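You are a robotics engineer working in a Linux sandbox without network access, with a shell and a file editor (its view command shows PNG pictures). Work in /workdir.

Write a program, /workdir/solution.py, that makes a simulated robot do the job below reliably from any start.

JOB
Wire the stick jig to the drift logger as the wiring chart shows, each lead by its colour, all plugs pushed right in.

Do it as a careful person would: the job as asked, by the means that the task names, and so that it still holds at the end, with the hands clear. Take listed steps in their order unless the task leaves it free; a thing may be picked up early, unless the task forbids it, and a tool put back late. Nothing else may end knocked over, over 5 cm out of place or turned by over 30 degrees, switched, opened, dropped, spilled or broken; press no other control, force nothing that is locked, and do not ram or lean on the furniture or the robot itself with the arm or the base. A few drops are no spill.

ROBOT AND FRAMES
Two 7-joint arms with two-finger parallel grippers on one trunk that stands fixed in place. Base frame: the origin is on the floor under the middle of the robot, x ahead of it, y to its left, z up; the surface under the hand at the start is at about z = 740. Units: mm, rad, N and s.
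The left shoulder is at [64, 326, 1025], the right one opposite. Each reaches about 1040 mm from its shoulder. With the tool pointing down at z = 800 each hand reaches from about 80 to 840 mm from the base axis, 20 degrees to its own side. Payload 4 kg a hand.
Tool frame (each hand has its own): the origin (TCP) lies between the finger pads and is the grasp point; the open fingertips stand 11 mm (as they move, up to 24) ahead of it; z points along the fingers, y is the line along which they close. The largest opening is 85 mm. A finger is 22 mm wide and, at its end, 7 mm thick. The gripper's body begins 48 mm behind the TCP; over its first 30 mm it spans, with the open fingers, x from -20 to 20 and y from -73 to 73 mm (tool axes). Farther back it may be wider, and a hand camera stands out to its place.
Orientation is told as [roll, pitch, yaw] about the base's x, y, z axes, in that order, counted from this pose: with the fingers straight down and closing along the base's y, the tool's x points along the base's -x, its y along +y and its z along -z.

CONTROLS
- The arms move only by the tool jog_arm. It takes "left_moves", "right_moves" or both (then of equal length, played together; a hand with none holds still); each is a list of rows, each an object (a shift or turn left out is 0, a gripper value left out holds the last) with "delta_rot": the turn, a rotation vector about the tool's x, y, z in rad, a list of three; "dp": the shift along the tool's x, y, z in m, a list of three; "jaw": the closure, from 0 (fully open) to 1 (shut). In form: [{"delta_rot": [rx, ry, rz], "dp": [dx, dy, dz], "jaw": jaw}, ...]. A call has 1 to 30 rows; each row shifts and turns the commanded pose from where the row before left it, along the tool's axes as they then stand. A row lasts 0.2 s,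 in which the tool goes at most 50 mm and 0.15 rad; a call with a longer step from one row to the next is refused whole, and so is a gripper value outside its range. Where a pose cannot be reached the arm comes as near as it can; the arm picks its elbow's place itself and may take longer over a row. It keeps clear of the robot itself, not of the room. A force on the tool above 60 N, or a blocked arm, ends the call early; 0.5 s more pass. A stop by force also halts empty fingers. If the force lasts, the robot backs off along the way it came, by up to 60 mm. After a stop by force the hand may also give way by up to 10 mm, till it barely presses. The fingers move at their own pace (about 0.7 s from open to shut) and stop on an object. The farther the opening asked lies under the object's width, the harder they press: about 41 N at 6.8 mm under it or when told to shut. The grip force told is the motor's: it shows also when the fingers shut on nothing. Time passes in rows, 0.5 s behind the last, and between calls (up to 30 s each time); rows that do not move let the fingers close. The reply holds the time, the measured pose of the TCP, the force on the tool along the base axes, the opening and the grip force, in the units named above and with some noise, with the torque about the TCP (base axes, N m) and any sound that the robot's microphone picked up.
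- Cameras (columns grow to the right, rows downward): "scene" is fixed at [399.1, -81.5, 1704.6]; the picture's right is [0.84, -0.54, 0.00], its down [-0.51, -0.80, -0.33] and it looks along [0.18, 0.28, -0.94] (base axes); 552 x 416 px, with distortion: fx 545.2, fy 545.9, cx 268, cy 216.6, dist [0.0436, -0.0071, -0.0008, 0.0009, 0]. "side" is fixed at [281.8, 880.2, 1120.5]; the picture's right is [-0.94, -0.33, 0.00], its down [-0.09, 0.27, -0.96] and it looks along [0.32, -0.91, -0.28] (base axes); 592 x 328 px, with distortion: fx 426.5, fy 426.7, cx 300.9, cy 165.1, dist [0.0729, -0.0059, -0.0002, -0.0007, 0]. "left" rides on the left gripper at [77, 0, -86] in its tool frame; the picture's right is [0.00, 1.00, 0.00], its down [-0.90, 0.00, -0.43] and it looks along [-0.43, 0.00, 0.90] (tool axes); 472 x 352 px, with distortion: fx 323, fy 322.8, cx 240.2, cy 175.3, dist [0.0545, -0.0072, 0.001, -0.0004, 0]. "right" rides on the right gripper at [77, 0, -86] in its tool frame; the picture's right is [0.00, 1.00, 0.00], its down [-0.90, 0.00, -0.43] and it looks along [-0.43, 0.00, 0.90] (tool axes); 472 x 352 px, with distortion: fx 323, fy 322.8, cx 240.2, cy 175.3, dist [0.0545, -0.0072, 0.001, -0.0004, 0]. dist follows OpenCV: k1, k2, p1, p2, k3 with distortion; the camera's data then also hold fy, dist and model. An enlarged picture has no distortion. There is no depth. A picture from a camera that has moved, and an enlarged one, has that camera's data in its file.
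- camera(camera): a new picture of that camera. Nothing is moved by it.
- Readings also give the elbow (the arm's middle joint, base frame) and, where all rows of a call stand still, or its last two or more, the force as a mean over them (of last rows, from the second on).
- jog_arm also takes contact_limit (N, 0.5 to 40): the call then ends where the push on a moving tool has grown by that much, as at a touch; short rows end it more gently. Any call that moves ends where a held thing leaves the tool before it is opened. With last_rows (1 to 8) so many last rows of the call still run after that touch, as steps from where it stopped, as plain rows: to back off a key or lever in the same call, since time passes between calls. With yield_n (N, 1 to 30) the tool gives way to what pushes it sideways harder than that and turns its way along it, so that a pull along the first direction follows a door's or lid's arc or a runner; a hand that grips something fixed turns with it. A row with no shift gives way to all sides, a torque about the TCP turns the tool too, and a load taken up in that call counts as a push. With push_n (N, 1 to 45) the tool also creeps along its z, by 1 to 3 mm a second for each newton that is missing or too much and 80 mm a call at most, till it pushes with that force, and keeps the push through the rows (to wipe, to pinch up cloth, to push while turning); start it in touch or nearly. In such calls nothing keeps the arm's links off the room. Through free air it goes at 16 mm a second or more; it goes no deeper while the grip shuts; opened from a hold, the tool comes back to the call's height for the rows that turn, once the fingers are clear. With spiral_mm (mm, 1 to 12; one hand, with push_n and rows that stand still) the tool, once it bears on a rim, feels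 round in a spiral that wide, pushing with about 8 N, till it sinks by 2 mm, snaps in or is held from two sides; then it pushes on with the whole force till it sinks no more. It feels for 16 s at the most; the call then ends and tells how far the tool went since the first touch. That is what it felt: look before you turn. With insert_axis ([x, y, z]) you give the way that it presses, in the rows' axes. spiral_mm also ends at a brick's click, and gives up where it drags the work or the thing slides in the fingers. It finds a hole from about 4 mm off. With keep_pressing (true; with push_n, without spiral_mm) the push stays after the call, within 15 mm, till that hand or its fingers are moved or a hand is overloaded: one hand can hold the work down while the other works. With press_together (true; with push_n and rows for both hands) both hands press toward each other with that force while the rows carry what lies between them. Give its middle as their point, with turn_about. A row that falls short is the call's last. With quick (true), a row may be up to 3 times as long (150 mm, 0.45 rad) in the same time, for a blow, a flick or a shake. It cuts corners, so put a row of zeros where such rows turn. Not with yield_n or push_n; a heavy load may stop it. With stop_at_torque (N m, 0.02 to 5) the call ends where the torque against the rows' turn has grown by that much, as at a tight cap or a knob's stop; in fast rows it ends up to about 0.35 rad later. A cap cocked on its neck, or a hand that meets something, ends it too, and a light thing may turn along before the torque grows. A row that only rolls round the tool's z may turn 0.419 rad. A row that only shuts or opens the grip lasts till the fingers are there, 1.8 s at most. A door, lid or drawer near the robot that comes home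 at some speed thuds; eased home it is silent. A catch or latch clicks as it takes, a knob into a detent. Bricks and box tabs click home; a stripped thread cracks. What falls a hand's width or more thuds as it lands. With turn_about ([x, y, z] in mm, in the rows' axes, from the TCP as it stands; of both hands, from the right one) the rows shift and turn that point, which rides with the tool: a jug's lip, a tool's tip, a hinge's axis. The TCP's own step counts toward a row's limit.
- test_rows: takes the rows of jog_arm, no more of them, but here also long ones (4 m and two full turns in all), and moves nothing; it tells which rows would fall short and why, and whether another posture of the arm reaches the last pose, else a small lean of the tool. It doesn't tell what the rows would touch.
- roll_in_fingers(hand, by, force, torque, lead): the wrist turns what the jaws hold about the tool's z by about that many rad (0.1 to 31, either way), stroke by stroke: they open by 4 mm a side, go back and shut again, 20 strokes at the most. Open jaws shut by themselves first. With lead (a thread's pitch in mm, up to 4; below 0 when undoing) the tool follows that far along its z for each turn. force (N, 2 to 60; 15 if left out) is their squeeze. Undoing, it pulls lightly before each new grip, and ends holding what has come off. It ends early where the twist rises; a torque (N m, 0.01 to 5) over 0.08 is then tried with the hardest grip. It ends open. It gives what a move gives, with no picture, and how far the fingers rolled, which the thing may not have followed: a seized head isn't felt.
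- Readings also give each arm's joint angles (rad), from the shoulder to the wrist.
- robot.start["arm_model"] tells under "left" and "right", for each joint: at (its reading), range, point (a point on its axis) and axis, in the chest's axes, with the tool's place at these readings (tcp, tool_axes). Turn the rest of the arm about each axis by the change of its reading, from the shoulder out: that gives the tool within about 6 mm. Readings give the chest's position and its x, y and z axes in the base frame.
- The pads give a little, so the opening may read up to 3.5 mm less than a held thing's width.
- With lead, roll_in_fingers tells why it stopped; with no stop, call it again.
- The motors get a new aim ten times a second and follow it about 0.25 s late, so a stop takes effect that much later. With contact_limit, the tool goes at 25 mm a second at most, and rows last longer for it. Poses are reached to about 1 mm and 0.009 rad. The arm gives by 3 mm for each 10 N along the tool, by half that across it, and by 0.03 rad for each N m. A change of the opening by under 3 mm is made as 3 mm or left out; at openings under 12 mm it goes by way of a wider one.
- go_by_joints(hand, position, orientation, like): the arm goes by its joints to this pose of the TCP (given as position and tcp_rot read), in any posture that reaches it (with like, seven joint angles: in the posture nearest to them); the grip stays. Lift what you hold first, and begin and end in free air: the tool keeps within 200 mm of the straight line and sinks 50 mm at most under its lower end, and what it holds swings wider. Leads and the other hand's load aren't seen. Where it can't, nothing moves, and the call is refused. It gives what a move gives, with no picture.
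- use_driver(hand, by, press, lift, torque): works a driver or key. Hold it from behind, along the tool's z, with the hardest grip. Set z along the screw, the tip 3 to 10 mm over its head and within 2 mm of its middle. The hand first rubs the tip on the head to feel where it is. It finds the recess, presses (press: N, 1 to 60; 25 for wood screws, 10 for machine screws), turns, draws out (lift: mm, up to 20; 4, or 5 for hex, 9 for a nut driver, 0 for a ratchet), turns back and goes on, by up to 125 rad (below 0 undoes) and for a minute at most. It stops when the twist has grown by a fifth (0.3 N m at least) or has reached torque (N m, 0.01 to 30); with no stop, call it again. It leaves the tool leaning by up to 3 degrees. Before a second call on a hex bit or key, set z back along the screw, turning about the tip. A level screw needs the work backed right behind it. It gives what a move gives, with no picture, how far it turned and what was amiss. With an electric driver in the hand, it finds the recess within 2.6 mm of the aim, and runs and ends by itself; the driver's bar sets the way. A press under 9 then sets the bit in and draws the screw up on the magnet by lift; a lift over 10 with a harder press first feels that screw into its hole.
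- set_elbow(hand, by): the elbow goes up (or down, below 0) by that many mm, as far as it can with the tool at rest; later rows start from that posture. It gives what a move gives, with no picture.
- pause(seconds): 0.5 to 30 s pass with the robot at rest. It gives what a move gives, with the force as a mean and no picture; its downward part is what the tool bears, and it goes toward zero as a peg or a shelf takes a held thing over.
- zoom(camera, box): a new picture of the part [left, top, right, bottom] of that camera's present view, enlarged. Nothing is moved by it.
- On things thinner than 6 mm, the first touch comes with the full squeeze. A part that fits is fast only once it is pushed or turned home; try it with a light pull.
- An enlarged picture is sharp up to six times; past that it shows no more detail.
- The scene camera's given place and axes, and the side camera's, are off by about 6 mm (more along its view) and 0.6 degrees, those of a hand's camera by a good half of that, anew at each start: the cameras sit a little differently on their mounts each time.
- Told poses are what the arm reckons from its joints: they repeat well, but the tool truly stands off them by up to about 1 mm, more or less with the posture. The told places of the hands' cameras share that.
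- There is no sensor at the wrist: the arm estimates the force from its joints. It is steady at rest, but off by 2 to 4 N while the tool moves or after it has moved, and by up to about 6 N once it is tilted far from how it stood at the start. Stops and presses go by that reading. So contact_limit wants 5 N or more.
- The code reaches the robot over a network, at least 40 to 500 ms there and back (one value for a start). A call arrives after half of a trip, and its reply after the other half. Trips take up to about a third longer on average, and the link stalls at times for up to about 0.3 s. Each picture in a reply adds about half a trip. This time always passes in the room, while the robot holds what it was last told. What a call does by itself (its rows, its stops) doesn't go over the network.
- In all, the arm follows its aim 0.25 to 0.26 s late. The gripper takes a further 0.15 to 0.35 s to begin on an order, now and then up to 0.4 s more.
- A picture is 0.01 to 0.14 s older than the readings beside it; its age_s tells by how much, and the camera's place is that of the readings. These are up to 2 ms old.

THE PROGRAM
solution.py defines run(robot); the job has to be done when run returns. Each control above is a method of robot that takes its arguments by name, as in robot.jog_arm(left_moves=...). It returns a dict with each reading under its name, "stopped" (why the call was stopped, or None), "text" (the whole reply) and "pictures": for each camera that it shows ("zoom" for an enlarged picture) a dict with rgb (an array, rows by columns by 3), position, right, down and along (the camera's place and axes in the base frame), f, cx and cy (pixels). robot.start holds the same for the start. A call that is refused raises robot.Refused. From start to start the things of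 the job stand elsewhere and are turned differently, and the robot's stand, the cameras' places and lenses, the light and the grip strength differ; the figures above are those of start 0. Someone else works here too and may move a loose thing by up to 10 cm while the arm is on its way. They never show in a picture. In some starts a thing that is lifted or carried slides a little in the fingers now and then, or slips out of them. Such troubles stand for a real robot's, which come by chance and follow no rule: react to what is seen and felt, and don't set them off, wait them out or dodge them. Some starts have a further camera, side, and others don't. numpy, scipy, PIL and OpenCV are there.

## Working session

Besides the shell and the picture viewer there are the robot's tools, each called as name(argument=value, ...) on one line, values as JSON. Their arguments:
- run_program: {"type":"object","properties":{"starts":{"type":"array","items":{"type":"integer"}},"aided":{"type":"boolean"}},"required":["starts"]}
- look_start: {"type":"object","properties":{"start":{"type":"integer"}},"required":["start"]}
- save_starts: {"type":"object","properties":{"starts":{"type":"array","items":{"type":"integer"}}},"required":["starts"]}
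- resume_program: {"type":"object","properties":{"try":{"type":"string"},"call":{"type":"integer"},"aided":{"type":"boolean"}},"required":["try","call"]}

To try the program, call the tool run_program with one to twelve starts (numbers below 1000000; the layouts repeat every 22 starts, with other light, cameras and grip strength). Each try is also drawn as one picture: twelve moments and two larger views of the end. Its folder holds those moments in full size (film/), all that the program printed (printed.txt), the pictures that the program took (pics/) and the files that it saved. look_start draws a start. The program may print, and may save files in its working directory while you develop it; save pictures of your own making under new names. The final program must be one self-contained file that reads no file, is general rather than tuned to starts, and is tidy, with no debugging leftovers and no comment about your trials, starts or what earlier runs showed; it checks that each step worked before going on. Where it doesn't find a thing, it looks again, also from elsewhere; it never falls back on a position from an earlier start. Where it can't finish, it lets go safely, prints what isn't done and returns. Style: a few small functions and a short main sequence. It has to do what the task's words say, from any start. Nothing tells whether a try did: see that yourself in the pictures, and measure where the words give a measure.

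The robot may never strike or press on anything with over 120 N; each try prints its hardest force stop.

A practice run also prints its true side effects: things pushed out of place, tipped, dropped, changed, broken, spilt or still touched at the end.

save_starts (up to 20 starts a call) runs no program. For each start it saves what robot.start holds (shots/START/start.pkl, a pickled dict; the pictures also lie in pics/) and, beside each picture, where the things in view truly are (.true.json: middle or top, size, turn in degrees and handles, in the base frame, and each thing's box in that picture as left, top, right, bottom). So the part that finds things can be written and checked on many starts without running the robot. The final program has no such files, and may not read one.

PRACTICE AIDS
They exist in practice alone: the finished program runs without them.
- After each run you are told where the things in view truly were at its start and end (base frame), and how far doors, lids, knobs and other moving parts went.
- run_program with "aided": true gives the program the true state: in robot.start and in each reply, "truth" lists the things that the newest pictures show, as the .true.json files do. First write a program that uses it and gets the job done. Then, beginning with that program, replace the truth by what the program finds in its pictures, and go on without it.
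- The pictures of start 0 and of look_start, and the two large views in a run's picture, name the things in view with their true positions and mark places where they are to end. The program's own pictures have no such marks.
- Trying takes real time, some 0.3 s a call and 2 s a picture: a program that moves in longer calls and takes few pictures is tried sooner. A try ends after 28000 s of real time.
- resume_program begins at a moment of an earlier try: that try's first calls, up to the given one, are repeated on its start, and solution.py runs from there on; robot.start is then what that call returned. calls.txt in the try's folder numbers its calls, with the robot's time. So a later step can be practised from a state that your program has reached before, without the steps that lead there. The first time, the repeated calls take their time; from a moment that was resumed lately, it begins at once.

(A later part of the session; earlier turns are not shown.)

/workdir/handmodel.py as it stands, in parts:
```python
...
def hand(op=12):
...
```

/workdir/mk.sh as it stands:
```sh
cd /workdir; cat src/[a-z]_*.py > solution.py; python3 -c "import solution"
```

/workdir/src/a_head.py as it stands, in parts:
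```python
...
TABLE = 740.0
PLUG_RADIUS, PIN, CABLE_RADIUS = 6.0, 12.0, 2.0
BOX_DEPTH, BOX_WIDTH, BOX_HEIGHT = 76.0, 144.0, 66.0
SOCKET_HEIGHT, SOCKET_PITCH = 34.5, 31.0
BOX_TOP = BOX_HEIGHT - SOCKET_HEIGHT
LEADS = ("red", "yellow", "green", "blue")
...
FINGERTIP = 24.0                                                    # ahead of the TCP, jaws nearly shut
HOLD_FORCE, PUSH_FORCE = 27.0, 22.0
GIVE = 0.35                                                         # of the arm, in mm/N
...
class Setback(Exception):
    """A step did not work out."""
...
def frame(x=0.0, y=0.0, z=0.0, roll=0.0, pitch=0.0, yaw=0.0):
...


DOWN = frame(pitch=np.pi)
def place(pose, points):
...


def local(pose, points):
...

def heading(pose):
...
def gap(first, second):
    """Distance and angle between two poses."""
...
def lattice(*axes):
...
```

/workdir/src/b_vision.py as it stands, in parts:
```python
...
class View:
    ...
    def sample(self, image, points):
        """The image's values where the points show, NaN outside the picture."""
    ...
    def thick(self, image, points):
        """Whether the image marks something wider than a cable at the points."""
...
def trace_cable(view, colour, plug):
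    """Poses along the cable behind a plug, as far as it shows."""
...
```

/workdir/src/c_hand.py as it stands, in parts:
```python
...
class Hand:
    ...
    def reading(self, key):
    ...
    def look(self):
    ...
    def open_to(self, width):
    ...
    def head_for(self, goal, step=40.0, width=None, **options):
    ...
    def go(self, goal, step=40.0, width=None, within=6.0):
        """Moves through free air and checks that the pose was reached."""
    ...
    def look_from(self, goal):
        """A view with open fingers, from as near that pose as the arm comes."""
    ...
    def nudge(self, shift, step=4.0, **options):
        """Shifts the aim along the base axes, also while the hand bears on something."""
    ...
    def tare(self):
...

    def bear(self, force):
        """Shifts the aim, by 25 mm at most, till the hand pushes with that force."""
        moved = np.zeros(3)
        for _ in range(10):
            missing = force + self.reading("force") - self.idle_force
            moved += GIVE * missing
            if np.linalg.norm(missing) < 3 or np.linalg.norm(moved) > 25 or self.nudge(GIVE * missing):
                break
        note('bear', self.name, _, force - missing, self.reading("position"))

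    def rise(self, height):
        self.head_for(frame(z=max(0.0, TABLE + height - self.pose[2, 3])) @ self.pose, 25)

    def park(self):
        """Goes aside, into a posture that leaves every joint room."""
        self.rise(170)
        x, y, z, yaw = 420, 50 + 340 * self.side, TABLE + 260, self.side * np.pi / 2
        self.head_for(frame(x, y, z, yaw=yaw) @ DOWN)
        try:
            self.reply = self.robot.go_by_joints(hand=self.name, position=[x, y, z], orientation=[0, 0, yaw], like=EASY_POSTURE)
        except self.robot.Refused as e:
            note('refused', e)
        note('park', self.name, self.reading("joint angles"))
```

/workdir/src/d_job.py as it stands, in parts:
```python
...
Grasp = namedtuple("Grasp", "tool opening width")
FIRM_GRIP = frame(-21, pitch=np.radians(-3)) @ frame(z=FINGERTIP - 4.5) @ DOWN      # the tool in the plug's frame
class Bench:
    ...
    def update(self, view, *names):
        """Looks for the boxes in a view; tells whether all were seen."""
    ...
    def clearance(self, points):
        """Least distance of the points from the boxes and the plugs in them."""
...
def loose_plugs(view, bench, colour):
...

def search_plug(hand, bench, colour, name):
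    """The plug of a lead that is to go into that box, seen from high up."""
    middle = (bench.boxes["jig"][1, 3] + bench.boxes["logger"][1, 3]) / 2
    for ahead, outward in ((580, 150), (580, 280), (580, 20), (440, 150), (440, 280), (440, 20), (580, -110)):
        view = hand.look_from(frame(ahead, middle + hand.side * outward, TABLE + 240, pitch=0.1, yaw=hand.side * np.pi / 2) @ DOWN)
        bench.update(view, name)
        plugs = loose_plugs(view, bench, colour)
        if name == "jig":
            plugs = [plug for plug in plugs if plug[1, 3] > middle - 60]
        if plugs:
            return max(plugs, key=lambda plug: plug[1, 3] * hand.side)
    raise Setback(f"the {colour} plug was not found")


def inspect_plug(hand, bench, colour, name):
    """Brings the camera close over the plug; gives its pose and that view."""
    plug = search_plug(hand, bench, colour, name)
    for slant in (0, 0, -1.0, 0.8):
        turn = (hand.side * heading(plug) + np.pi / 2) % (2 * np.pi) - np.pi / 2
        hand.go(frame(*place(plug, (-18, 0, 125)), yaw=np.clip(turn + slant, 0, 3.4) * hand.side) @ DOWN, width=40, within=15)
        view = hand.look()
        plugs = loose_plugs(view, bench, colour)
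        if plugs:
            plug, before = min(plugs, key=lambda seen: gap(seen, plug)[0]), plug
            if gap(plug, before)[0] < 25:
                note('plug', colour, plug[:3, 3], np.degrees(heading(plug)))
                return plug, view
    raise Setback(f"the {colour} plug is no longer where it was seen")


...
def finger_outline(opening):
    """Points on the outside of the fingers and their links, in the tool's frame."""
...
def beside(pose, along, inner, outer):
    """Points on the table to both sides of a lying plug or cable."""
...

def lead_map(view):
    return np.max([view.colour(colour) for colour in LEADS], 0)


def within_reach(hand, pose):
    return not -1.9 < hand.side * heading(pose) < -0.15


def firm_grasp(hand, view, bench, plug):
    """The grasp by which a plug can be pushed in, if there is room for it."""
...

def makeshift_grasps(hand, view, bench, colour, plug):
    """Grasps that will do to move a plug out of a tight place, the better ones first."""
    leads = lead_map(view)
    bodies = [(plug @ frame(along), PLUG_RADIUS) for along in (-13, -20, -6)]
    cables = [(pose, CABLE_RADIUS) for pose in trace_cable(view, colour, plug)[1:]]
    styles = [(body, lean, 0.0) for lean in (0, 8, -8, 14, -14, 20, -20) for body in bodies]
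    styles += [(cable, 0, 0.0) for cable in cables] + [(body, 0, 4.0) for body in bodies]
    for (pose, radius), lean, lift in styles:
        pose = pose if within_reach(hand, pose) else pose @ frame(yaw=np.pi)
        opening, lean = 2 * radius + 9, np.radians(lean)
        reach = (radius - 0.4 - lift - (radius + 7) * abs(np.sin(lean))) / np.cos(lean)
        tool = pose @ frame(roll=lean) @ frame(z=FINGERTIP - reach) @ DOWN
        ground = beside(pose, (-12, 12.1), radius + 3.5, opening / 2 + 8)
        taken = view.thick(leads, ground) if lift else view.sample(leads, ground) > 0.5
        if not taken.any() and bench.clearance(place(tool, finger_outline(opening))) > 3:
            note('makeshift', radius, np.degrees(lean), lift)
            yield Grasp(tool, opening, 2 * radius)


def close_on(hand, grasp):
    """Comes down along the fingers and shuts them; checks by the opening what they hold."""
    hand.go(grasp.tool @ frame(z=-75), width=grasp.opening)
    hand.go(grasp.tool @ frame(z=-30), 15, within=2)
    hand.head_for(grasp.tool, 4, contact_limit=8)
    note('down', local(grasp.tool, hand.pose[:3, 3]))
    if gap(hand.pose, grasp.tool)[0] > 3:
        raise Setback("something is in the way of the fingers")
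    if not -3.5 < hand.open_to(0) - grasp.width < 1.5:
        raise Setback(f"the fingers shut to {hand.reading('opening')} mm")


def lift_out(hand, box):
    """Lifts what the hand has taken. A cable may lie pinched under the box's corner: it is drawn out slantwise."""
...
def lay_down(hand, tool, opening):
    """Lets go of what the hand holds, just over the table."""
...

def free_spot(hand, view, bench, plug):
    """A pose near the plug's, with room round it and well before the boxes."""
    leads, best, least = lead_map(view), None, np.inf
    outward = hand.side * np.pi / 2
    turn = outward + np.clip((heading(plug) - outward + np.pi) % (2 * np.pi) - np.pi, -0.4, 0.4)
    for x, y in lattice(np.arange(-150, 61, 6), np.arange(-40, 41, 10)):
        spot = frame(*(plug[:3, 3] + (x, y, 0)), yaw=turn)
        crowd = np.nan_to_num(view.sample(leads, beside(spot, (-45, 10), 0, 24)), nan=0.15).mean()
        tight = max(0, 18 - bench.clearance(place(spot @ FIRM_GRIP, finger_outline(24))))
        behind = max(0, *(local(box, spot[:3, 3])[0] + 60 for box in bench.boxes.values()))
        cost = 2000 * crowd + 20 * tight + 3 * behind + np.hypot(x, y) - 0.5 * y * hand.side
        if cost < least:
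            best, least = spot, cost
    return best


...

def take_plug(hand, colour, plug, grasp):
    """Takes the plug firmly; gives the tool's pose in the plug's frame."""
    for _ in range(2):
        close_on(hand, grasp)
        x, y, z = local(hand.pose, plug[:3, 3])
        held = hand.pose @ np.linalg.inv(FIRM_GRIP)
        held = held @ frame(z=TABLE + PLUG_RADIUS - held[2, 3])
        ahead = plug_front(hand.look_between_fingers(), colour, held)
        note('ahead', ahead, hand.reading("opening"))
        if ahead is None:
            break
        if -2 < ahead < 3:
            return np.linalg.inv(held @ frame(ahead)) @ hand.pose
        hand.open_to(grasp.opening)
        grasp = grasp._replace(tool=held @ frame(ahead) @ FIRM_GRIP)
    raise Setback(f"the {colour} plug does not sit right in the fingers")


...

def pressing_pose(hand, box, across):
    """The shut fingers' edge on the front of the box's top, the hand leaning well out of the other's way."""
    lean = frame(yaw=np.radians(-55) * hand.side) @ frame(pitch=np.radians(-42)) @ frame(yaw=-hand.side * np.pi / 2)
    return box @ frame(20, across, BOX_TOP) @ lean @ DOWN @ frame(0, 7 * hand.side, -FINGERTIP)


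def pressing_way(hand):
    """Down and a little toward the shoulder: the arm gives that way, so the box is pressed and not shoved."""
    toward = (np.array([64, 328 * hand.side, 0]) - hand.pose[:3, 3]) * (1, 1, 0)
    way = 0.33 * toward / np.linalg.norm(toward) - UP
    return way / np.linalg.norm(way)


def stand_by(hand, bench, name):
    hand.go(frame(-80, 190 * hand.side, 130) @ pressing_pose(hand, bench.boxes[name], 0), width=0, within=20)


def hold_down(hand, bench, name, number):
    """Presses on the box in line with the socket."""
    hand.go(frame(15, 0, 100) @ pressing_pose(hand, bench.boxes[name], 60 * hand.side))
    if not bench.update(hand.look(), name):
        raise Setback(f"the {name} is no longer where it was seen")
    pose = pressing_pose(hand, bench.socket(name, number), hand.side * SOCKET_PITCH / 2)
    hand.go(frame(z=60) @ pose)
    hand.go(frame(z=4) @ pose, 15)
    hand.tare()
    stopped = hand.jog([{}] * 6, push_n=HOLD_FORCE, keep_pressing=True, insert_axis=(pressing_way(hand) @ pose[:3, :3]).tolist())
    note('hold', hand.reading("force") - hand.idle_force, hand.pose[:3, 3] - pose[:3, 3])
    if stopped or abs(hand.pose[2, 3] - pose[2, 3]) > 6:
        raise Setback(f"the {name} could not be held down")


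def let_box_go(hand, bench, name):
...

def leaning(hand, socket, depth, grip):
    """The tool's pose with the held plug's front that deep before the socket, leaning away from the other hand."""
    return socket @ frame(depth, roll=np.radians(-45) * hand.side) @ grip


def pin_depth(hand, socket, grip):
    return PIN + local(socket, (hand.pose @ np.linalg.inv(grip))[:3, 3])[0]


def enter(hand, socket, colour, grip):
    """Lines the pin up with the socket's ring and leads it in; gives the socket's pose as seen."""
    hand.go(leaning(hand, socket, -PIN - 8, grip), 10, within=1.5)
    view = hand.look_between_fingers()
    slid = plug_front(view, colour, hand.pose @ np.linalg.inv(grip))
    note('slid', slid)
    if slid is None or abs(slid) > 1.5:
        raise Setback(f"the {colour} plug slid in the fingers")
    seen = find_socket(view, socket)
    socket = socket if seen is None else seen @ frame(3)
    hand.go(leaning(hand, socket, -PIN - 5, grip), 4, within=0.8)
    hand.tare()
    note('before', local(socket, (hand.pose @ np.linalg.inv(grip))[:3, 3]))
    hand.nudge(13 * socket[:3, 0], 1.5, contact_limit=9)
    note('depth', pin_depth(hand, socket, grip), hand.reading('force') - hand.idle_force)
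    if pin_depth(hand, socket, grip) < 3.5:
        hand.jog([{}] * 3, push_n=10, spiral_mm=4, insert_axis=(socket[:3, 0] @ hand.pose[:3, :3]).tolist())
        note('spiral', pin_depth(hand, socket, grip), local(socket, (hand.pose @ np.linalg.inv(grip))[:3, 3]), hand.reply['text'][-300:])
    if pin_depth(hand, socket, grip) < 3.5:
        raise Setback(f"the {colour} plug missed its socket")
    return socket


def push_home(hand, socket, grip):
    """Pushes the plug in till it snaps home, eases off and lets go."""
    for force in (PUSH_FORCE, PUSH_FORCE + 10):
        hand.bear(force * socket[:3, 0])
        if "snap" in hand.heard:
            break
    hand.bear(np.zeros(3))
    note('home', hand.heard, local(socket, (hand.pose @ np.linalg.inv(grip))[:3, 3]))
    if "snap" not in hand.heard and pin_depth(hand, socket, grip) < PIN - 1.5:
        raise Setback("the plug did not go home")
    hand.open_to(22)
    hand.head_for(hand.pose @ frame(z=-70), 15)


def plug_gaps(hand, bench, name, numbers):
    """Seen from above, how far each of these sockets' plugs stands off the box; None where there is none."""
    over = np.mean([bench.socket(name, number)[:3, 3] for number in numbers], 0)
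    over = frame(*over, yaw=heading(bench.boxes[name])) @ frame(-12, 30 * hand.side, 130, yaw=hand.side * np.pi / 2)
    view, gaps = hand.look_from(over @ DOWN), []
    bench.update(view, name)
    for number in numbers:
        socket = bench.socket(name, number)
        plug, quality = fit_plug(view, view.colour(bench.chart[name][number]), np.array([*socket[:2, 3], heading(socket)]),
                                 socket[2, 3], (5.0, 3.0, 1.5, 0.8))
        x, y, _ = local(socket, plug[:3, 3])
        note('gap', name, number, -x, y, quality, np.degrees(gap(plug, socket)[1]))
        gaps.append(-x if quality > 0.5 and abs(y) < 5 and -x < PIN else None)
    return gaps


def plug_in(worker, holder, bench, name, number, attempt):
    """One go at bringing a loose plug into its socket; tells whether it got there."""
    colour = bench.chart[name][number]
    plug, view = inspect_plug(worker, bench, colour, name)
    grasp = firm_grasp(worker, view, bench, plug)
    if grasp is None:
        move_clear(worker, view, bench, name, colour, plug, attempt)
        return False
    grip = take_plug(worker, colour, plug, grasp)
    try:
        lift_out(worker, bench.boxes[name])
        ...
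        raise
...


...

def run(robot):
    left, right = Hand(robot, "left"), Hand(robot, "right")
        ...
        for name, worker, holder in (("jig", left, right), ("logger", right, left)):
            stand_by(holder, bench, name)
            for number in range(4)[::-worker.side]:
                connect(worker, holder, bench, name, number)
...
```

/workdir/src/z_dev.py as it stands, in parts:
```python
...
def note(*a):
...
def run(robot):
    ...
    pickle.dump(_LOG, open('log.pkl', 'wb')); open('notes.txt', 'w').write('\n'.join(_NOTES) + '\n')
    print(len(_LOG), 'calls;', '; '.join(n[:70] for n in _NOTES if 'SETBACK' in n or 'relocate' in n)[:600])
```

View /workdir/tmp/a.png

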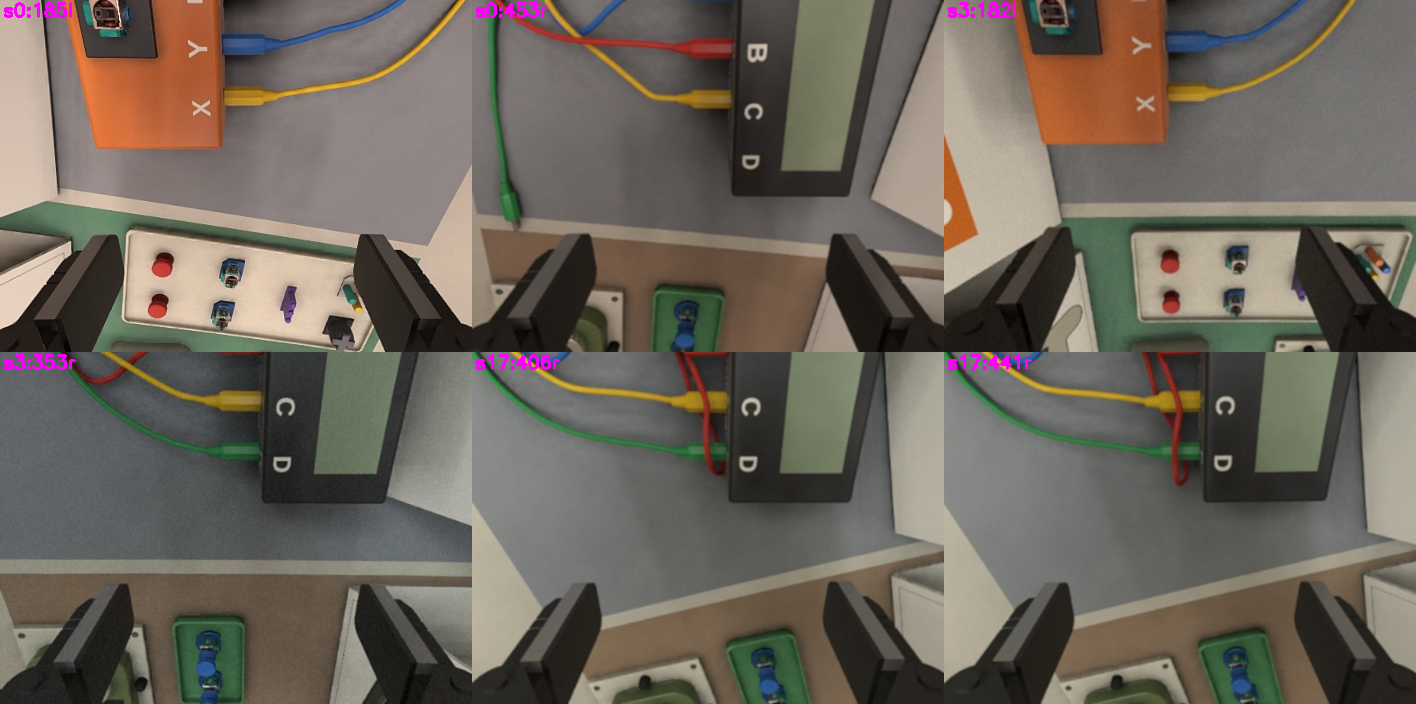

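```bash
cd /workdir && python3 - <<'E'
def sub(s,a,b):
    assert a in s, a
    return s.replace(a,b)
def between(s,a,b,new):
    i=s.index(a); j=s.index(b,i); return s[:i]+new+s[j:]
p='src/a_head.py'; s=open(p).read()
s=sub(s,"34.5, 31.0","33.8, 31.0"); s=sub(s,"27.0, 22.0","33.0, 23.0")
open(p,'w').write(s)

p='src/c_hand.py'; s=open(p).read()
s=between(s,"    def bear(","    def rise(",'''    def bear(self, force, until=None):
        """Shifts the aim, by 22 mm at most, till the hand pushes with that force or that sound is heard."""
        moved = np.zeros(3)
        for _ in range(10):
            missing = force + self.reading("force") - self.idle_force
            moved += GIVE * missing
            done = np.linalg.norm(missing) < 3 or (until and until in self.heard)
            if done or np.linalg.norm(moved) > 22 or self.nudge(GIVE * missing):
                break
        note('bear', self.name, _, force - missing, self.reading("position"))

''')
s=between(s,"    def park(","        try:",'''    def park(self):
        """Goes aside, into a posture that leaves every joint room."""
        x, y, z, yaw = 420, 50 + 340 * self.side, TABLE + 260, self.side * np.pi / 2
        aside = frame(x, y, z, yaw=yaw) @ DOWN
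        if gap(self.pose, aside)[0] < 5:
            return
        self.rise(170)
        self.head_for(aside)
''')
s=sub(s,'''        self.head_for(frame(z=max(0.0, TABLE + height - self.pose[2, 3])) @ self.pose, 25)
''','''        if self.pose[2, 3] < TABLE + height - 3:
            self.head_for(frame(z=TABLE + height - self.pose[2, 3]) @ self.pose, 25)
''')
open(p,'w').write(s)

p='src/d_job.py'; s=open(p).read()
s=between(s,"def search_plug(","    for slant in",'''def search_plug(hand, other, bench, colour, name):
    """The plug of a lead that is to go into that box, seen from high up. The other hand makes room if need be."""
    middle = (bench.boxes["jig"][1, 3] + bench.boxes["logger"][1, 3]) / 2
    for ahead, outward in ((580, 150), (580, 280), (580, 20), (440, 150), (440, 280), (440, 20), (580, -110)):
        view = hand.look_from(frame(ahead, middle + hand.side * outward, TABLE + 240, pitch=0.1, yaw=hand.side * np.pi / 2) @ DOWN)
        bench.update(view, name)
        plugs = [plug for plug in loose_plugs(view, bench, colour) if name == "logger" or plug[1, 3] > middle - 60]
        plug = max(plugs, key=lambda seen: seen[1, 3] * hand.side, default=None)
        if plug is None or (plug[1, 3] - middle) * hand.side < 20:
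            other.park()
        if plug is not None:
            return plug
    raise Setback(f"the {colour} plug was not found")


def inspect_plug(hand, bench, colour, plug):
    """Brings the camera close over the plug; gives its pose and that view."""
''')
s=between(s,"def lead_map(","def within_reach",'''def lead_map(view, without=None):
    return np.max([view.colour(colour) for colour in LEADS if colour != without], 0)


''')
s=between(s,"def makeshift_grasps(","def close_on(",'''def makeshift_grasps(hand, view, bench, colour, plug):
    """Grasps that will do to move a plug out of a tight place, the better ones first."""
    leads, others, rated = lead_map(view), lead_map(view, colour), []
    bodies = [(plug @ frame(along), PLUG_RADIUS) for along in (-13, -20, -6)]
    cables = [(pose, CABLE_RADIUS) for pose in trace_cable(view, colour, plug)[1:]]
    styles = [(body, lean, 0.0) for lean in (0, 8, -8, 14, -14, 20, -20) for body in bodies]
    styles += [(cable, 0, 0.0) for cable in cables] + [(body, 0, 4.0) for body in bodies]
    for (pose, radius), lean, lift in styles:
        pose = pose if within_reach(hand, pose) else pose @ frame(yaw=np.pi)
        opening, lean = 2 * radius + 9, np.radians(lean)
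        reach = (radius - 0.4 - lift - (radius + 7) * abs(np.sin(lean))) / np.cos(lean)
        tool = pose @ frame(roll=lean) @ frame(z=FINGERTIP - reach) @ DOWN
        ground = beside(pose, (-12, 12.1), radius + 3.5, opening / 2 + 8)
        taken = view.thick(others, ground) if lift else view.sample(leads, ground) > 0.5
        if bench.clearance(place(tool, finger_outline(opening))) > 3:
            rated.append((taken.sum(), Grasp(tool, opening, 2 * radius)))
    return [grasp for _, grasp in sorted(rated, key=lambda entry: entry[0])]


''')
s=between(s,"def free_spot(","def take_plug(",'''def free_spot(hand, view, bench, colour, plug):
    """A pose near the plug's with room round it, rather toward the lead's middle than away from it."""
    others, best, least = lead_map(view, colour), None, np.inf
    outward = hand.side * np.pi / 2
    turn = outward + np.clip((heading(plug) - outward + np.pi) % (2 * np.pi) - np.pi, -0.4, 0.4)
    for x, y in lattice(np.arange(-150, 61, 4), np.arange(-40, 41, 10)):
        spot = frame(*(plug[:3, 3] + (x, y, 0)), yaw=turn)
        crowd = np.nan_to_num(view.sample(others, beside(spot, (-45, 10), 0, 25)), nan=0.1).mean()
        tight = max(0, 12 - bench.clearance(place(spot @ FIRM_GRIP, finger_outline(24))))
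        behind = max(0, *(local(box, spot[:3, 3])[0] + 50 for box in bench.boxes.values()))
        cost = 2500 * crowd + 20 * tight + 3 * behind + np.hypot(x, y) + max(0, y * hand.side)
        if cost < least:
            best, least = spot, cost
    return best


def move_clear(hand, view, bench, name, colour, plug, attempt):
    """Moves a plug to where it can be taken firmly."""
    grasps = makeshift_grasps(hand, view, bench, colour, plug)
    if not grasps:
        raise Setback(f"there is no room to take the {colour} plug")
    grasp, spot = grasps[attempt % len(grasps)], free_spot(hand, view, bench, colour, plug)
    note('relocate', colour, (spot[:2, 3] - plug[:2, 3]).round(), local(plug, grasp.tool[:3, 3]).round())
    close_on(hand, grasp)
    lift_out(hand, bench.boxes[name])
    lay_down(hand, spot @ np.linalg.inv(plug) @ grasp.tool, grasp.opening)


''')
s=between(s,"def pressing_pose(","def pressing_way(",'''def pressing_pose(hand, box, across, lean=0.73):
    """The shut fingers' edge on the front of the box's top, the hand leaning well out of the other's way."""
    slant = frame(yaw=np.radians(-55) * hand.side) @ frame(pitch=-lean) @ frame(yaw=-hand.side * np.pi / 2)
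    return box @ frame(20, across, BOX_TOP) @ slant @ DOWN @ frame(0, 7 * hand.side, -FINGERTIP)


''')
s=between(s,"def stand_by(","    if not bench.update(hand.look()",'''def stand_by(hand, bench, name):
    goal = frame(-100, 0, 140) @ pressing_pose(hand, bench.boxes[name], 280 * hand.side, 0.35)
    if gap(hand.pose, goal)[0] > 30:
        hand.go(goal, width=0, within=20)


def hold_down(hand, bench, name, number):
    """Presses on the box about in line with the socket."""
    stand_by(hand, bench, name)
    hand.go(frame(15, 0, 100) @ pressing_pose(hand, bench.boxes[name], 60 * hand.side))
''')
s=between(s,"def leaning(","def pin_depth(",'''def leaning(hand, socket, depth, grip, lean=0.73):
    """The tool's pose with the held plug's front that deep before the socket, leaning away from the other hand."""
    return socket @ frame(depth, roll=-lean * hand.side) @ grip


''')
s=sub(s,"abs(slid) > 1.5","abs(slid) > 3"); s=sub(s,"seen @ frame(3)","seen @ frame(2)")
s=between(s,"def push_home(","def plug_gaps(",'''def push_home(hand, socket, grip):
    """Pushes the plug in till it snaps home, and lets go of it. A plug that binds is gripped anew."""
    for extra in (0, 3, 8):
        hand.bear((PUSH_FORCE + extra) * socket[:3, 0], until="snap")
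        hand.bear(np.zeros(3))
        note('home', hand.heard, local(socket, (hand.pose @ np.linalg.inv(grip))[:3, 3]))
        if "snap" in hand.heard:
            break
        if pin_depth(hand, socket, grip) < 3.5:
            raise Setback("the plug is not in its socket")
        hand.open_to(17)
        hand.open_to(0)
    hand.open_to(22)
    hand.head_for(hand.pose @ frame(z=-70), 15)
    return "snap" in hand.heard


''')
s=between(s,"def plug_gaps(","    for number in numbers",'''def plug_gaps(hand, bench, name, numbers):
    """Seen from above, how far each of these sockets' plugs stands off the box; None where there is none."""
    view, gaps = hand.look_from(bench.boxes[name] @ frame(-12, -5 * hand.side, 140, yaw=hand.side * np.pi / 2) @ DOWN), []
    bench.update(view, name)
''')
s=between(s,"def plug_in(","def run(",'''def plug_in(worker, holder, bench, name, number, plug, view, grasp):
    """Brings a loose plug into its socket; tells whether it was heard to snap home."""
    colour = bench.chart[name][number]
    grip = take_plug(worker, colour, plug, grasp)
    try:
        lift_out(worker, bench.boxes[name])
        worker.go(frame(z=35) @ leaning(worker, bench.socket(name, number), -70, grip, 0.3), 20)
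        hold_down(holder, bench, name, number)
        worker.go(frame(z=10) @ leaning(worker, bench.socket(name, number), -35, grip), 15)
        snapped = push_home(worker, enter(worker, bench.socket(name, number), colour, grip), grip)
    except Setback as e:
        note('trouble', e)
        if worker.pose[2, 3] < TABLE + 60:
            worker.nudge(-30 * bench.boxes[name][:3, 0])
        let_box_go(holder, bench, name)
        if worker.reading("opening") > 6:
            lay_down(worker, free_spot(worker, view, bench, colour, plug) @ grip, grasp.opening)
        raise
    let_box_go(holder, bench, name)
    return snapped


def push_again(worker, holder, bench, name, number, short):
    """Takes hold of a plug that sits short in its socket and pushes it right in."""
    try:
        worker.go(frame(-40, 0, 90) @ leaning(worker, bench.socket(name, number), -short, FIRM_GRIP, 0.3), width=20)
        hold_down(holder, bench, name, number)
        socket = bench.socket(name, number)
        tool = leaning(worker, socket, -short, FIRM_GRIP)
        close_on(worker, Grasp(tool, 20, 2 * PLUG_RADIUS))
        return push_home(worker, socket, FIRM_GRIP)
    finally:
        let_box_go(holder, bench, name)


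def connect(worker, holder, bench, name, number):
    """Works on one socket till its plug is right in."""
    colour, short = bench.chart[name][number], None
    for attempt in range(7):
        try:
            if short is not None:
                snapped = push_again(worker, holder, bench, name, number, short)
            else:
                plug, view = inspect_plug(worker, bench, colour, search_plug(worker, holder, bench, colour, name))
                grasp = firm_grasp(worker, view, bench, plug)
                if grasp is None:
                    move_clear(worker, view, bench, name, colour, plug, attempt)
                    continue
                snapped = plug_in(worker, holder, bench, name, number, plug, view, grasp)
            short, = plug_gaps(worker, bench, name, [number])
        except Setback as setback:
            note('SETBACK', setback)
            worker.open_to(max(22, worker.reading("opening")))
            worker.rise(170)
            continue
        if short is not None and short < (4.5 if snapped else 2):
            bench.filled.add((name, number))
            return
    raise Setback(f"the {colour} plug is not right in the {name}")


''')
s=sub(s,'''    hand.head_for(grasp.tool, 4, contact_limit=8)
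''','''    hand.tare()
    hand.head_for(grasp.tool, 4, contact_limit=8)
''')
s=sub(s,"            stand_by(holder, bench, name)\n            for number","            for number")
open(p,'w').write(s)
p='src/z_dev.py'; s=open(p).read()
s=sub(s,"n[:70] for n in _NOTES if 'SETBACK' in n or 'relocate' in n)[:600]","n.replace('SETBACK ','').replace('the ','')[:44] for n in _NOTES if 'SETBACK' in n)[:260]")
open(p,'w').write(s)
E
sh mk.sh
```

```text
(no output)
```

run_program(starts=[44,48,49,50,52,54,59,63,64], aided=true)

```text
start 44: the program ran to its end; ended at 505 s after 337 calls; force stops 0; side effects: none; picture: runs/017_start44/film.png
truly, at the start (base frame, mm): yellow lead middle [541.0, 155.0, 742.0]; yellow plug middle [541.0, 345.0, 746.0], turned -180.0 degrees; yellow plug middle [542.0, -34.0, 746.0], turned -180.0 degrees; blue lead middle [670.0, 154.0, 742.0]; blue plug middle [673.0, 343.0, 746.0], turned 179.0 degrees; blue plug middle [666.0, -36.0, 746.0], turned 179.0 degrees; green lead middle [495.0, 105.0, 742.0]; green plug middle [484.0, 294.0, 746.0], turned -176.0 degrees; green plug middle [508.0, -84.0, 746.0], turned -176.0 degrees; red lead middle [593.0, 153.0, 742.0]; red plug middle [603.0, 343.0, 746.0], turned 177.0 degrees; red plug middle [584.0, -36.0, 746.0], turned 177.0 degrees; button pad middle [517.0, 427.0, 755.0], turned -90.0 degrees; menu key strip middle [577.0, 454.0, 754.0], turned -90.0 degrees; direction pad middle [517.0, 481.0, 754.0], turned -90.0 degrees; stick jig middle [719.0, 222.0, 785.0], turned -79.0 degrees
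truly, at the end (base frame, mm): yellow lead middle [588.0, 139.0, 762.0]; yellow plug middle [662.0, 258.0, 774.0], turned 101.0 degrees; yellow plug middle [689.0, 37.0, 774.0], turned 88.0 degrees; blue lead middle [584.0, 144.0, 757.0]; blue plug middle [668.0, 228.0, 774.0], turned 100.0 degrees; blue plug middle [689.0, 99.0, 774.0], turned 88.0 degrees; green lead middle [588.0, 96.0, 763.0]; green plug middle [674.0, 197.0, 774.0], turned 101.0 degrees; green plug middle [690.0, 6.0, 774.0], turned -91.0 degrees; red lead middle [588.0, 102.0, 757.0]; red plug middle [680.0, 167.0, 774.0], turned 101.0 degrees; red plug middle [689.0, 68.0, 774.0], turned -89.0 degrees; lock ring middle [542.0, -221.0, 773.0], turned -90.0 degrees; handheld middle [530.0, -305.0, 760.0], turned -90.0 degrees; button pad middle [517.0, 427.0, 755.0], turned -90.0 degrees; lock ring middle [542.0, -389.0, 773.0], turned -90.0 degrees
All four leads are wired as the chart shows.
337 calls;

start 48: the program ran to its end; ended at 207 s after 145 calls; force stops 0; side effects: none; picture: runs/017_start48/film.png
truly, at the start (base frame, mm): yellow lead middle [532.0, 5.0, 742.0]; yellow plug middle [535.0, 195.0, 746.0], turned 179.0 degrees; yellow plug middle [531.0, -184.0, 746.0], turned 179.0 degrees; blue lead middle [689.0, -18.0, 742.0]; blue plug middle [670.0, 171.0, 746.0], turned -174.0 degrees; blue plug middle [710.0, -206.0, 746.0], turned -174.0 degrees; green lead middle [486.0, 29.0, 742.0]; green plug middle [487.0, 218.0, 746.0], turned -180.0 degrees; green plug middle [487.0, -161.0, 746.0], turned -180.0 degrees; red lead middle [587.0, -6.0, 742.0]; red plug middle [579.0, 183.0, 746.0], turned -177.0 degrees; red plug middle [598.0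, -195.0, 746.0], turned -177.0 degrees; lock ring middle [542.0, -321.0, 773.0], turned -90.0 degrees; button pad middle [517.0, 327.0, 755.0], turned -90.0 degrees; new stick middle [655.0, -293.0, 762.0], turned -90.0 degrees; direction pad middle [517.0, 381.0, 754.0], turned -90.0 degrees
truly, at the end (base frame, mm): yellow lead middle [532.0, 5.0, 742.0]; yellow plug middle [534.0, 195.0, 746.0], turned 179.0 degrees; yellow plug middle [530.0, -184.0, 746.0], turned 179.0 degrees; blue lead middle [688.0, -13.0, 743.0]; blue plug middle [683.0, 176.0, 746.0], turned 175.0 degrees; blue plug middle [710.0, -201.0, 746.0], turned -172.0 degrees; green lead middle [550.0, 1.0, 752.0]; green plug middle [689.0, 102.0, 774.0], turned 91.0 degrees; green plug middle [482.0, -167.0, 746.0], turned 177.0 degrees; red lead middle [582.0, -37.0, 751.0]; red plug middle [689.0, 72.0, 774.0], turned 90.0 degrees; red plug middle [596.0, -210.0, 746.0], turned -159.0 degrees; lock ring middle [542.0, -321.0, 773.0], turned -90.0 degrees; direction pad middle [517.0, 381.0, 754.0], turned -90.0 degrees; button pad middle [517.0, 327.0, 755.0], turned -90.0 degrees; handheld middle [530.0, -405.0, 760.0], turned -90.0 degrees
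Not done: the blue plug is not right in the jig.
145 calls; 103 left hand was stopped: stopped in row 2 ; 109 there is no room to take blue plug; 115 there is no room to take blue plug; 121 there is no room to take blue plug; 127 there is no room to take blue plug; 133 there is no room to take blue plug; 139 there is n

start 49: the program ran to its end; ended at 508 s after 340 calls; force stops 0; side effects: none; picture: runs/017_start49/film.png
truly, at the start (base frame, mm): yellow lead middle [528.0, 24.0, 742.0]; yellow plug middle [537.0, 213.0, 746.0], turned 178.0 degrees; yellow plug middle [522.0, -166.0, 746.0], turned 178.0 degrees; blue lead middle [623.0, 107.0, 742.0]; blue plug middle [612.0, 296.0, 746.0], turned -175.0 degrees; blue plug middle [639.0, -81.0, 746.0], turned -179.0 degrees; green lead middle [494.0, 105.0, 742.0]; green plug middle [502.0, 294.0, 746.0], turned 178.0 degrees; green plug middle [488.0, -85.0, 746.0], turned 178.0 degrees; red lead middle [632.0, 29.0, 743.0]; red plug middle [650.0, 216.0, 746.0], turned -179.0 degrees; red plug middle [611.0, -158.0, 746.0], turned -179.0 degrees; button pad middle [517.0, 377.0, 755.0], turned -90.0 degrees; direction pad middle [517.0, 431.0, 754.0], turned -90.0 degrees; menu key strip middle [577.0, 404.0, 754.0], turned -90.0 degrees; plug-in stick module middle [639.0, 377.0, 756.0], turned -90.0 degrees
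truly, at the end (base frame, mm): yellow lead middle [605.0, 98.0, 764.0]; yellow plug middle [687.0, 221.0, 774.0], turned 89.0 degrees; yellow plug middle [689.0, -13.0, 774.0], turned -88.0 degrees; blue lead middle [591.0, 117.0, 757.0]; blue plug middle [686.0, 190.0, 774.0], turned 88.0 degrees; blue plug middle [689.0, 49.0, 774.0], turned 68.0 degrees; green lead middle [597.0, 61.0, 761.0]; green plug middle [685.0, 159.0, 774.0], turned 89.0 degrees; green plug middle [690.0, -44.0, 774.0], turned -76.0 degrees; red lead middle [600.0, 60.0, 761.0]; red plug middle [685.0, 128.0, 774.0], turned 88.0 degrees; red plug middle [689.0, 18.0, 774.0], turned 88.0 degrees; lock ring middle [542.0, -271.0, 773.0], turned -90.0 degrees; button pad middle [517.0, 377.0, 755.0], turned -90.0 degrees; direction pad middle [517.0, 431.0, 754.0], turned -90.0 degrees; handheld middle [530.0, -355.0, 760.0], turned -90.0 degrees
All four leads are wired as the chart shows.
340 calls;

start 50: the program ran to its end; ended at 539 s after 345 calls; force stops 0; side effects: none; picture: runs/017_start50/film.png
truly, at the start (base frame, mm): yellow lead middle [531.0, 10.0, 742.0]; yellow plug middle [533.0, 199.0, 746.0], turned 180.0 degrees; yellow plug middle [531.0, -179.0, 746.0], turned 180.0 degrees; blue lead middle [680.0, 4.0, 742.0]; blue plug middle [709.0, 191.0, 746.0], turned 171.0 degrees; blue plug middle [649.0, -183.0, 746.0], turned 171.0 degrees; green lead middle [518.0, -57.0, 742.0]; green plug middle [511.0, 133.0, 746.0], turned -178.0 degrees; green plug middle [527.0, -246.0, 746.0], turned -178.0 degrees; red lead middle [583.0, 17.0, 742.0]; red plug middle [605.0, 206.0, 746.0], turned 174.0 degrees; red plug middle [563.0,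 -171.0, 746.0], turned 174.0 degrees; lock ring middle [542.0, -371.0, 773.0], turned -90.0 degrees; button pad middle [517.0, 277.0, 755.0], turned -90.0 degrees; new stick middle [655.0, -343.0, 762.0], turned -90.0 degrees; direction pad middle [517.0, 331.0, 754.0], turned -90.0 degrees
truly, at the end (base frame, mm): yellow lead middle [604.0, 4.0, 763.0]; yellow plug middle [690.0, 115.0, 774.0], turned 90.0 degrees; yellow plug middle [690.0, -113.0, 774.0], turned -94.0 degrees; blue lead middle [593.0, 14.0, 757.0]; blue plug middle [690.0, 84.0, 774.0], turned 89.0 degrees; blue plug middle [690.0, -51.0, 774.0], turned 89.0 degrees; green lead middle [600.0, -44.0, 765.0]; green plug middle [690.0, 53.0, 774.0], turned -90.0 degrees; green plug middle [690.0, -144.0, 774.0], turned -90.0 degrees; red lead middle [591.0, -35.0, 757.0]; red plug middle [690.0, 22.0, 774.0], turned 90.0 degrees; red plug middle [689.0, -82.0, 774.0], turned -85.0 degrees; lock ring middle [542.0, -371.0, 773.0], turned -90.0 degrees; direction pad middle [517.0, 331.0, 754.0], turned -90.0 degrees; lower shell middle [530.0, 480.0, 758.0], turned -90.0 degrees; button pad middle [517.0, 277.0, 755.0], turned -90.0 degrees
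All four leads are wired as the chart shows.
345 calls;

start 52: the program ran to its end; ended at 513 s after 322 calls; force stops 0; side effects: none; picture: runs/017_start52/film.png
truly, at the start (base frame, mm): yellow lead middle [532.0, 52.0, 742.0]; yellow plug middle [523.0, 241.0, 746.0], turned -177.0 degrees; yellow plug middle [542.0, -137.0, 746.0], turned -177.0 degrees; blue lead middle [628.0, 32.0, 743.0]; blue plug middle [637.0, 221.0, 746.0], turned 177.0 degrees; blue plug middle [618.0, -157.0, 746.0], turned 177.0 degrees; green lead middle [495.0, 32.0, 742.0]; green plug middle [493.0, 221.0, 746.0], turned -179.0 degrees; green plug middle [499.0, -158.0, 746.0], turned -179.0 degrees; red lead middle [623.0, 24.0, 742.0]; red plug middle [596.0, 212.0, 746.0], turned -171.0 degrees; red plug middle [652.0, -163.0, 746.0], turned -172.0 degrees; button pad middle [517.0, 327.0, 755.0], turned -90.0 degrees; direction pad middle [517.0, 381.0, 754.0], turned -90.0 degrees; menu key strip middle [577.0, 354.0, 754.0], turned -90.0 degrees; plug-in stick module middle [639.0, 327.0, 756.0], turned -90.0 degrees
truly, at the end (base frame, mm): yellow lead middle [601.0, 50.0, 763.0]; yellow plug middle [685.0, 160.0, 774.0], turned 89.0 degrees; yellow plug middle [690.0, -63.0, 774.0], turned 87.0 degrees; blue lead middle [593.0, 53.0, 756.0]; blue plug middle [684.0, 130.0, 774.0], turned 89.0 degrees; blue plug middle [690.0, -2.0, 774.0], turned -89.0 degrees; green lead middle [594.0, 4.0, 762.0]; green plug middle [684.0, 98.0, 774.0], turned 89.0 degrees; green plug middle [690.0, -95.0, 774.0], turned -93.0 degrees; red lead middle [589.0, 15.0, 756.0]; red plug middle [683.0, 68.0, 774.0], turned 88.0 degrees; red plug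 middle [690.0, -33.0, 774.0], turned 88.0 degrees; lock ring middle [542.0, -321.0, 773.0], turned -90.0 degrees; direction pad middle [517.0, 381.0, 754.0], turned -90.0 degrees; button pad middle [517.0, 327.0, 755.0], turned -90.0 degrees; handheld middle [530.0, -405.0, 760.0], turned -90.0 degrees
All four leads are wired as the chart shows.
322 calls;

start 54: the program ran to its end; ended at 538 s after 342 calls; force stops 0; side effects: none; picture: runs/017_start54/film.png
truly, at the start (base frame, mm): yellow lead middle [527.0, -35.0, 742.0]; yellow plug middle [547.0, 153.0, 746.0], turned 174.0 degrees; yellow plug middle [510.0, -224.0, 746.0], turned 174.0 degrees; blue lead middle [660.0, 23.0, 742.0]; blue plug middle [631.0, 211.0, 746.0], turned -171.0 degrees; blue plug middle [688.0, -164.0, 746.0], turned -171.0 degrees; green lead middle [482.0, 11.0, 742.0]; green plug middle [490.0, 200.0, 746.0], turned 178.0 degrees; green plug middle [476.0, -178.0, 746.0], turned 178.0 degrees; red lead middle [617.0, 6.0, 742.0]; red plug middle [593.0, 194.0, 746.0], turned -172.0 degrees; red plug middle [643.0, -182.0, 746.0], turned -172.0 degrees; button pad middle [517.0, 327.0, 755.0], turned -90.0 degrees; lock ring middle [542.0, -321.0, 773.0], turned -90.0 degrees; direction pad middle [517.0, 381.0, 754.0], turned -90.0 degrees; menu key strip middle [577.0, 354.0, 754.0], turned -90.0 degrees
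truly, at the end (base frame, mm): yellow lead middle [597.0, 42.0, 763.0]; yellow plug middle [677.0, 162.0, 774.0], turned 91.0 degrees; yellow plug middle [690.0, -63.0, 774.0], turned 89.0 degrees; blue lead middle [589.0, 50.0, 757.0]; blue plug middle [678.0, 131.0, 774.0], turned 90.0 degrees; blue plug middle [690.0, -1.0, 774.0], turned 89.0 degrees; green lead middle [592.0, 3.0, 761.0]; green plug middle [678.0, 100.0, 774.0], turned 91.0 degrees; green plug middle [690.0, -94.0, 774.0], turned -88.0 degrees; red lead middle [595.0, 9.0, 761.0]; red plug middle [678.0, 69.0, 774.0], turned 90.0 degrees; red plug middle [690.0, -32.0, 774.0], turned -60.0 degrees; lock ring middle [542.0, -321.0, 773.0], turned -90.0 degrees; direction pad middle [517.0, 381.0, 754.0], turned -90.0 degrees; button pad middle [517.0, 327.0, 755.0], turned -90.0 degrees; handheld middle [530.0, -405.0, 760.0], turned -90.0 degrees
All four leads are wired as the chart shows.
342 calls;

start 59: the program ran to its end; ended at 392 s after 276 calls; force stops 0; side effects: none; picture: runs/017_start59/film.png
truly, at the start (base frame, mm): yellow lead middle [534.0, 146.0, 742.0]; yellow plug middle [540.0, 335.0, 746.0], turned 178.0 degrees; yellow plug middle [529.0, -44.0, 746.0], turned 178.0 degrees; blue lead middle [657.0, 160.0, 742.0]; blue plug middle [681.0, 348.0, 746.0], turned 171.0 degrees; blue plug middle [622.0, -25.0, 746.0], turned 169.0 degrees; green lead middle [499.0, 58.0, 742.0]; green plug middle [497.0, 247.0, 746.0], turned -179.0 degrees; green plug middle [503.0, -132.0, 746.0], turned -179.0 degrees; red lead middle [640.0, 162.0, 743.0]; red plug middle [605.0, 348.0, 746.0], turned -171.0 degrees; red plug middle [666.0, -25.0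, 746.0], turned -180.0 degrees; lock ring middle [542.0, -221.0, 773.0], turned -90.0 degrees; button pad middle [517.0, 427.0, 755.0], turned -90.0 degrees; direction pad middle [517.0, 481.0, 754.0], turned -90.0 degrees; new stick middle [655.0, -193.0, 762.0], turned -90.0 degrees
truly, at the end (base frame, mm): yellow lead middle [551.0, 140.0, 750.0]; yellow plug middle [657.0, 267.0, 774.0], turned 95.0 degrees; yellow plug middle [522.0, -43.0, 746.0], turned 177.0 degrees; blue lead middle [569.0, 123.0, 752.0]; blue plug middle [660.0, 236.0, 774.0], turned 96.0 degrees; blue plug middle [623.0, -36.0, 746.0], turned -146.0 degrees; green lead middle [547.0, 81.0, 751.0]; green plug middle [664.0, 205.0, 774.0], turned 96.0 degrees; green plug middle [497.0, -98.0, 746.0], turned 173.0 degrees; red lead middle [593.0, 66.0, 752.0]; red plug middle [667.0, 174.0, 774.0], turned 96.0 degrees; red plug middle [685.0, -68.0, 746.0], turned -126.0 degrees; lock ring middle [542.0, -221.0, 773.0], turned -90.0 degrees; handheld middle [530.0, -305.0, 760.0], turned -90.0 degrees; button pad middle [517.0, 427.0, 755.0], turned -90.0 degrees; lock ring middle [542.0, -389.0, 773.0], turned -90.0 degrees
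Not done: the blue plug is not right in the logger.
276 calls; 183 blue plug was not found; 198 blue plug was not found; 213 blue plug was not found; 228 blue plug was not found; 243 blue plug was not found; 258 blue plug was not found; 273 blue plug was not found

start 63: the program ran to its end; ended at 746 s after 452 calls; force stops 0; side effects: none; picture: runs/017_start63/film.png
truly, at the start (base frame, mm): yellow lead middle [520.0, -38.0, 742.0]; yellow plug middle [552.0, 148.0, 746.0], turned 171.0 degrees; yellow plug middle [480.0, -223.0, 746.0], turned 169.0 degrees; blue lead middle [664.0, 22.0, 742.0]; blue plug middle [660.0, 211.0, 746.0], turned -179.0 degrees; blue plug middle [668.0, -167.0, 746.0], turned -179.0 degrees; green lead middle [513.0, 2.0, 743.0]; green plug middle [509.0, 191.0, 746.0], turned 180.0 degrees; green plug middle [520.0, -187.0, 746.0], turned 178.0 degrees; red lead middle [576.0, 44.0, 742.0]; red plug middle [584.0, 234.0, 746.0], turned 178.0 degrees; red plug middle [569.0, -145.0, 746.0], turned 178.0 degrees; lock ring middle [542.0, -321.0, 773.0], turned -90.0 degrees; button pad middle [517.0, 327.0, 755.0], turned -90.0 degrees; direction pad middle [517.0, 381.0, 754.0], turned -90.0 degrees; menu key strip middle [577.0, 354.0, 754.0], turned -90.0 degrees
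truly, at the end (base frame, mm): yellow lead middle [603.0, 53.0, 765.0]; yellow plug middle [689.0, 165.0, 774.0], turned 90.0 degrees; yellow plug middle [689.0, -63.0, 774.0], turned -61.0 degrees; blue lead middle [594.0, 55.0, 758.0]; blue plug middle [689.0, 134.0, 774.0], turned 90.0 degrees; blue plug middle [689.0, -1.0, 774.0], turned 89.0 degrees; green lead middle [558.0, 4.0, 751.0]; green plug middle [689.0, 103.0, 774.0], turned 90.0 degrees; green plug middle [509.0, -169.0, 746.0], turned 174.0 degrees; red lead middle [591.0, 16.0, 758.0]; red plug middle [689.0, 72.0, 774.0], turned 90.0 degrees; red plug middle [689.0, -32.0, 774.0], turned -85.0 degrees; lock ring middle [542.0, -321.0, 773.0], turned -90.0 degrees; button pad middle [517.0, 327.0, 755.0], turned -90.0 degrees; handheld middle [530.0, -405.0, 760.0], turned -90.0 degrees; menu key strip middle [577.0, 354.0, 754.0], turned -90.0 degrees
Not done: the green plug is not right in the logger.
452 calls; 340 green plug does not sit right in fingers; 358 green plug does not sit right in fingers; 376 green plug does not sit right in fingers; 394 green plug does not sit right in fingers; 411 green plug does not sit right in fingers; 428 green plug does not sit ri

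start 64: the program ran to its end; ended at 568 s after 355 calls; force stops 0; side effects: none; picture: runs/017_start64/film.png
truly, at the start (base frame, mm): yellow lead middle [536.0, -18.0, 742.0]; yellow plug middle [530.0, 172.0, 746.0], turned -178.0 degrees; yellow plug middle [543.0, -207.0, 746.0], turned -178.0 degrees; blue lead middle [680.0, -71.0, 742.0]; blue plug middle [616.0, 107.0, 746.0], turned -161.0 degrees; blue plug middle [743.0, -250.0, 746.0], turned -161.0 degrees; green lead middle [489.0, -25.0, 742.0]; green plug middle [492.0, 165.0, 746.0], turned 179.0 degrees; green plug middle [486.0, -214.0, 746.0], turned 179.0 degrees; red lead middle [561.0, 56.0, 742.0]; red plug middle [568.0, 245.0, 746.0], turned 178.0 degrees; red plug middle [556.0, -133.0, 746.0], turned 178.0 degrees; lock ring middle [542.0, -321.0, 773.0], turned -90.0 degrees; button pad middle [517.0, 327.0, 755.0], turned -90.0 degrees; direction pad middle [517.0, 381.0, 754.0], turned -90.0 degrees; menu key strip middle [577.0, 354.0, 754.0], turned -90.0 degrees
truly, at the end (base frame, mm): yellow lead middle [582.0, 32.0, 760.0]; yellow plug middle [650.0, 154.0, 774.0], turned 106.0 degrees; yellow plug middle [690.0, -63.0, 774.0], turned -85.0 degrees; blue lead middle [588.0, 24.0, 755.0]; blue plug middle [659.0, 124.0, 774.0], turned 106.0 degrees; blue plug middle [690.0, -1.0, 774.0], turned 89.0 degrees; green lead middle [586.0, -14.0, 762.0]; green plug middle [667.0, 94.0, 774.0], turned 106.0 degrees; green plug middle [690.0, -94.0, 774.0], turned -89.0 degrees; red lead middle [586.0, -4.0, 757.0]; red plug middle [676.0, 64.0, 774.0], turned 106.0 degrees; red plug middle [690.0, -32.0, 774.0], turned -86.0 degrees; lock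 ring middle [542.0, -321.0, 773.0], turned -90.0 degrees; direction pad middle [517.0, 381.0, 754.0], turned -90.0 degrees; button pad middle [517.0, 327.0, 755.0], turned -90.0 degrees; handheld middle [530.0, -405.0, 760.0], turned -90.0 degrees
All four leads are wired as the chart shows.
355 calls;
```

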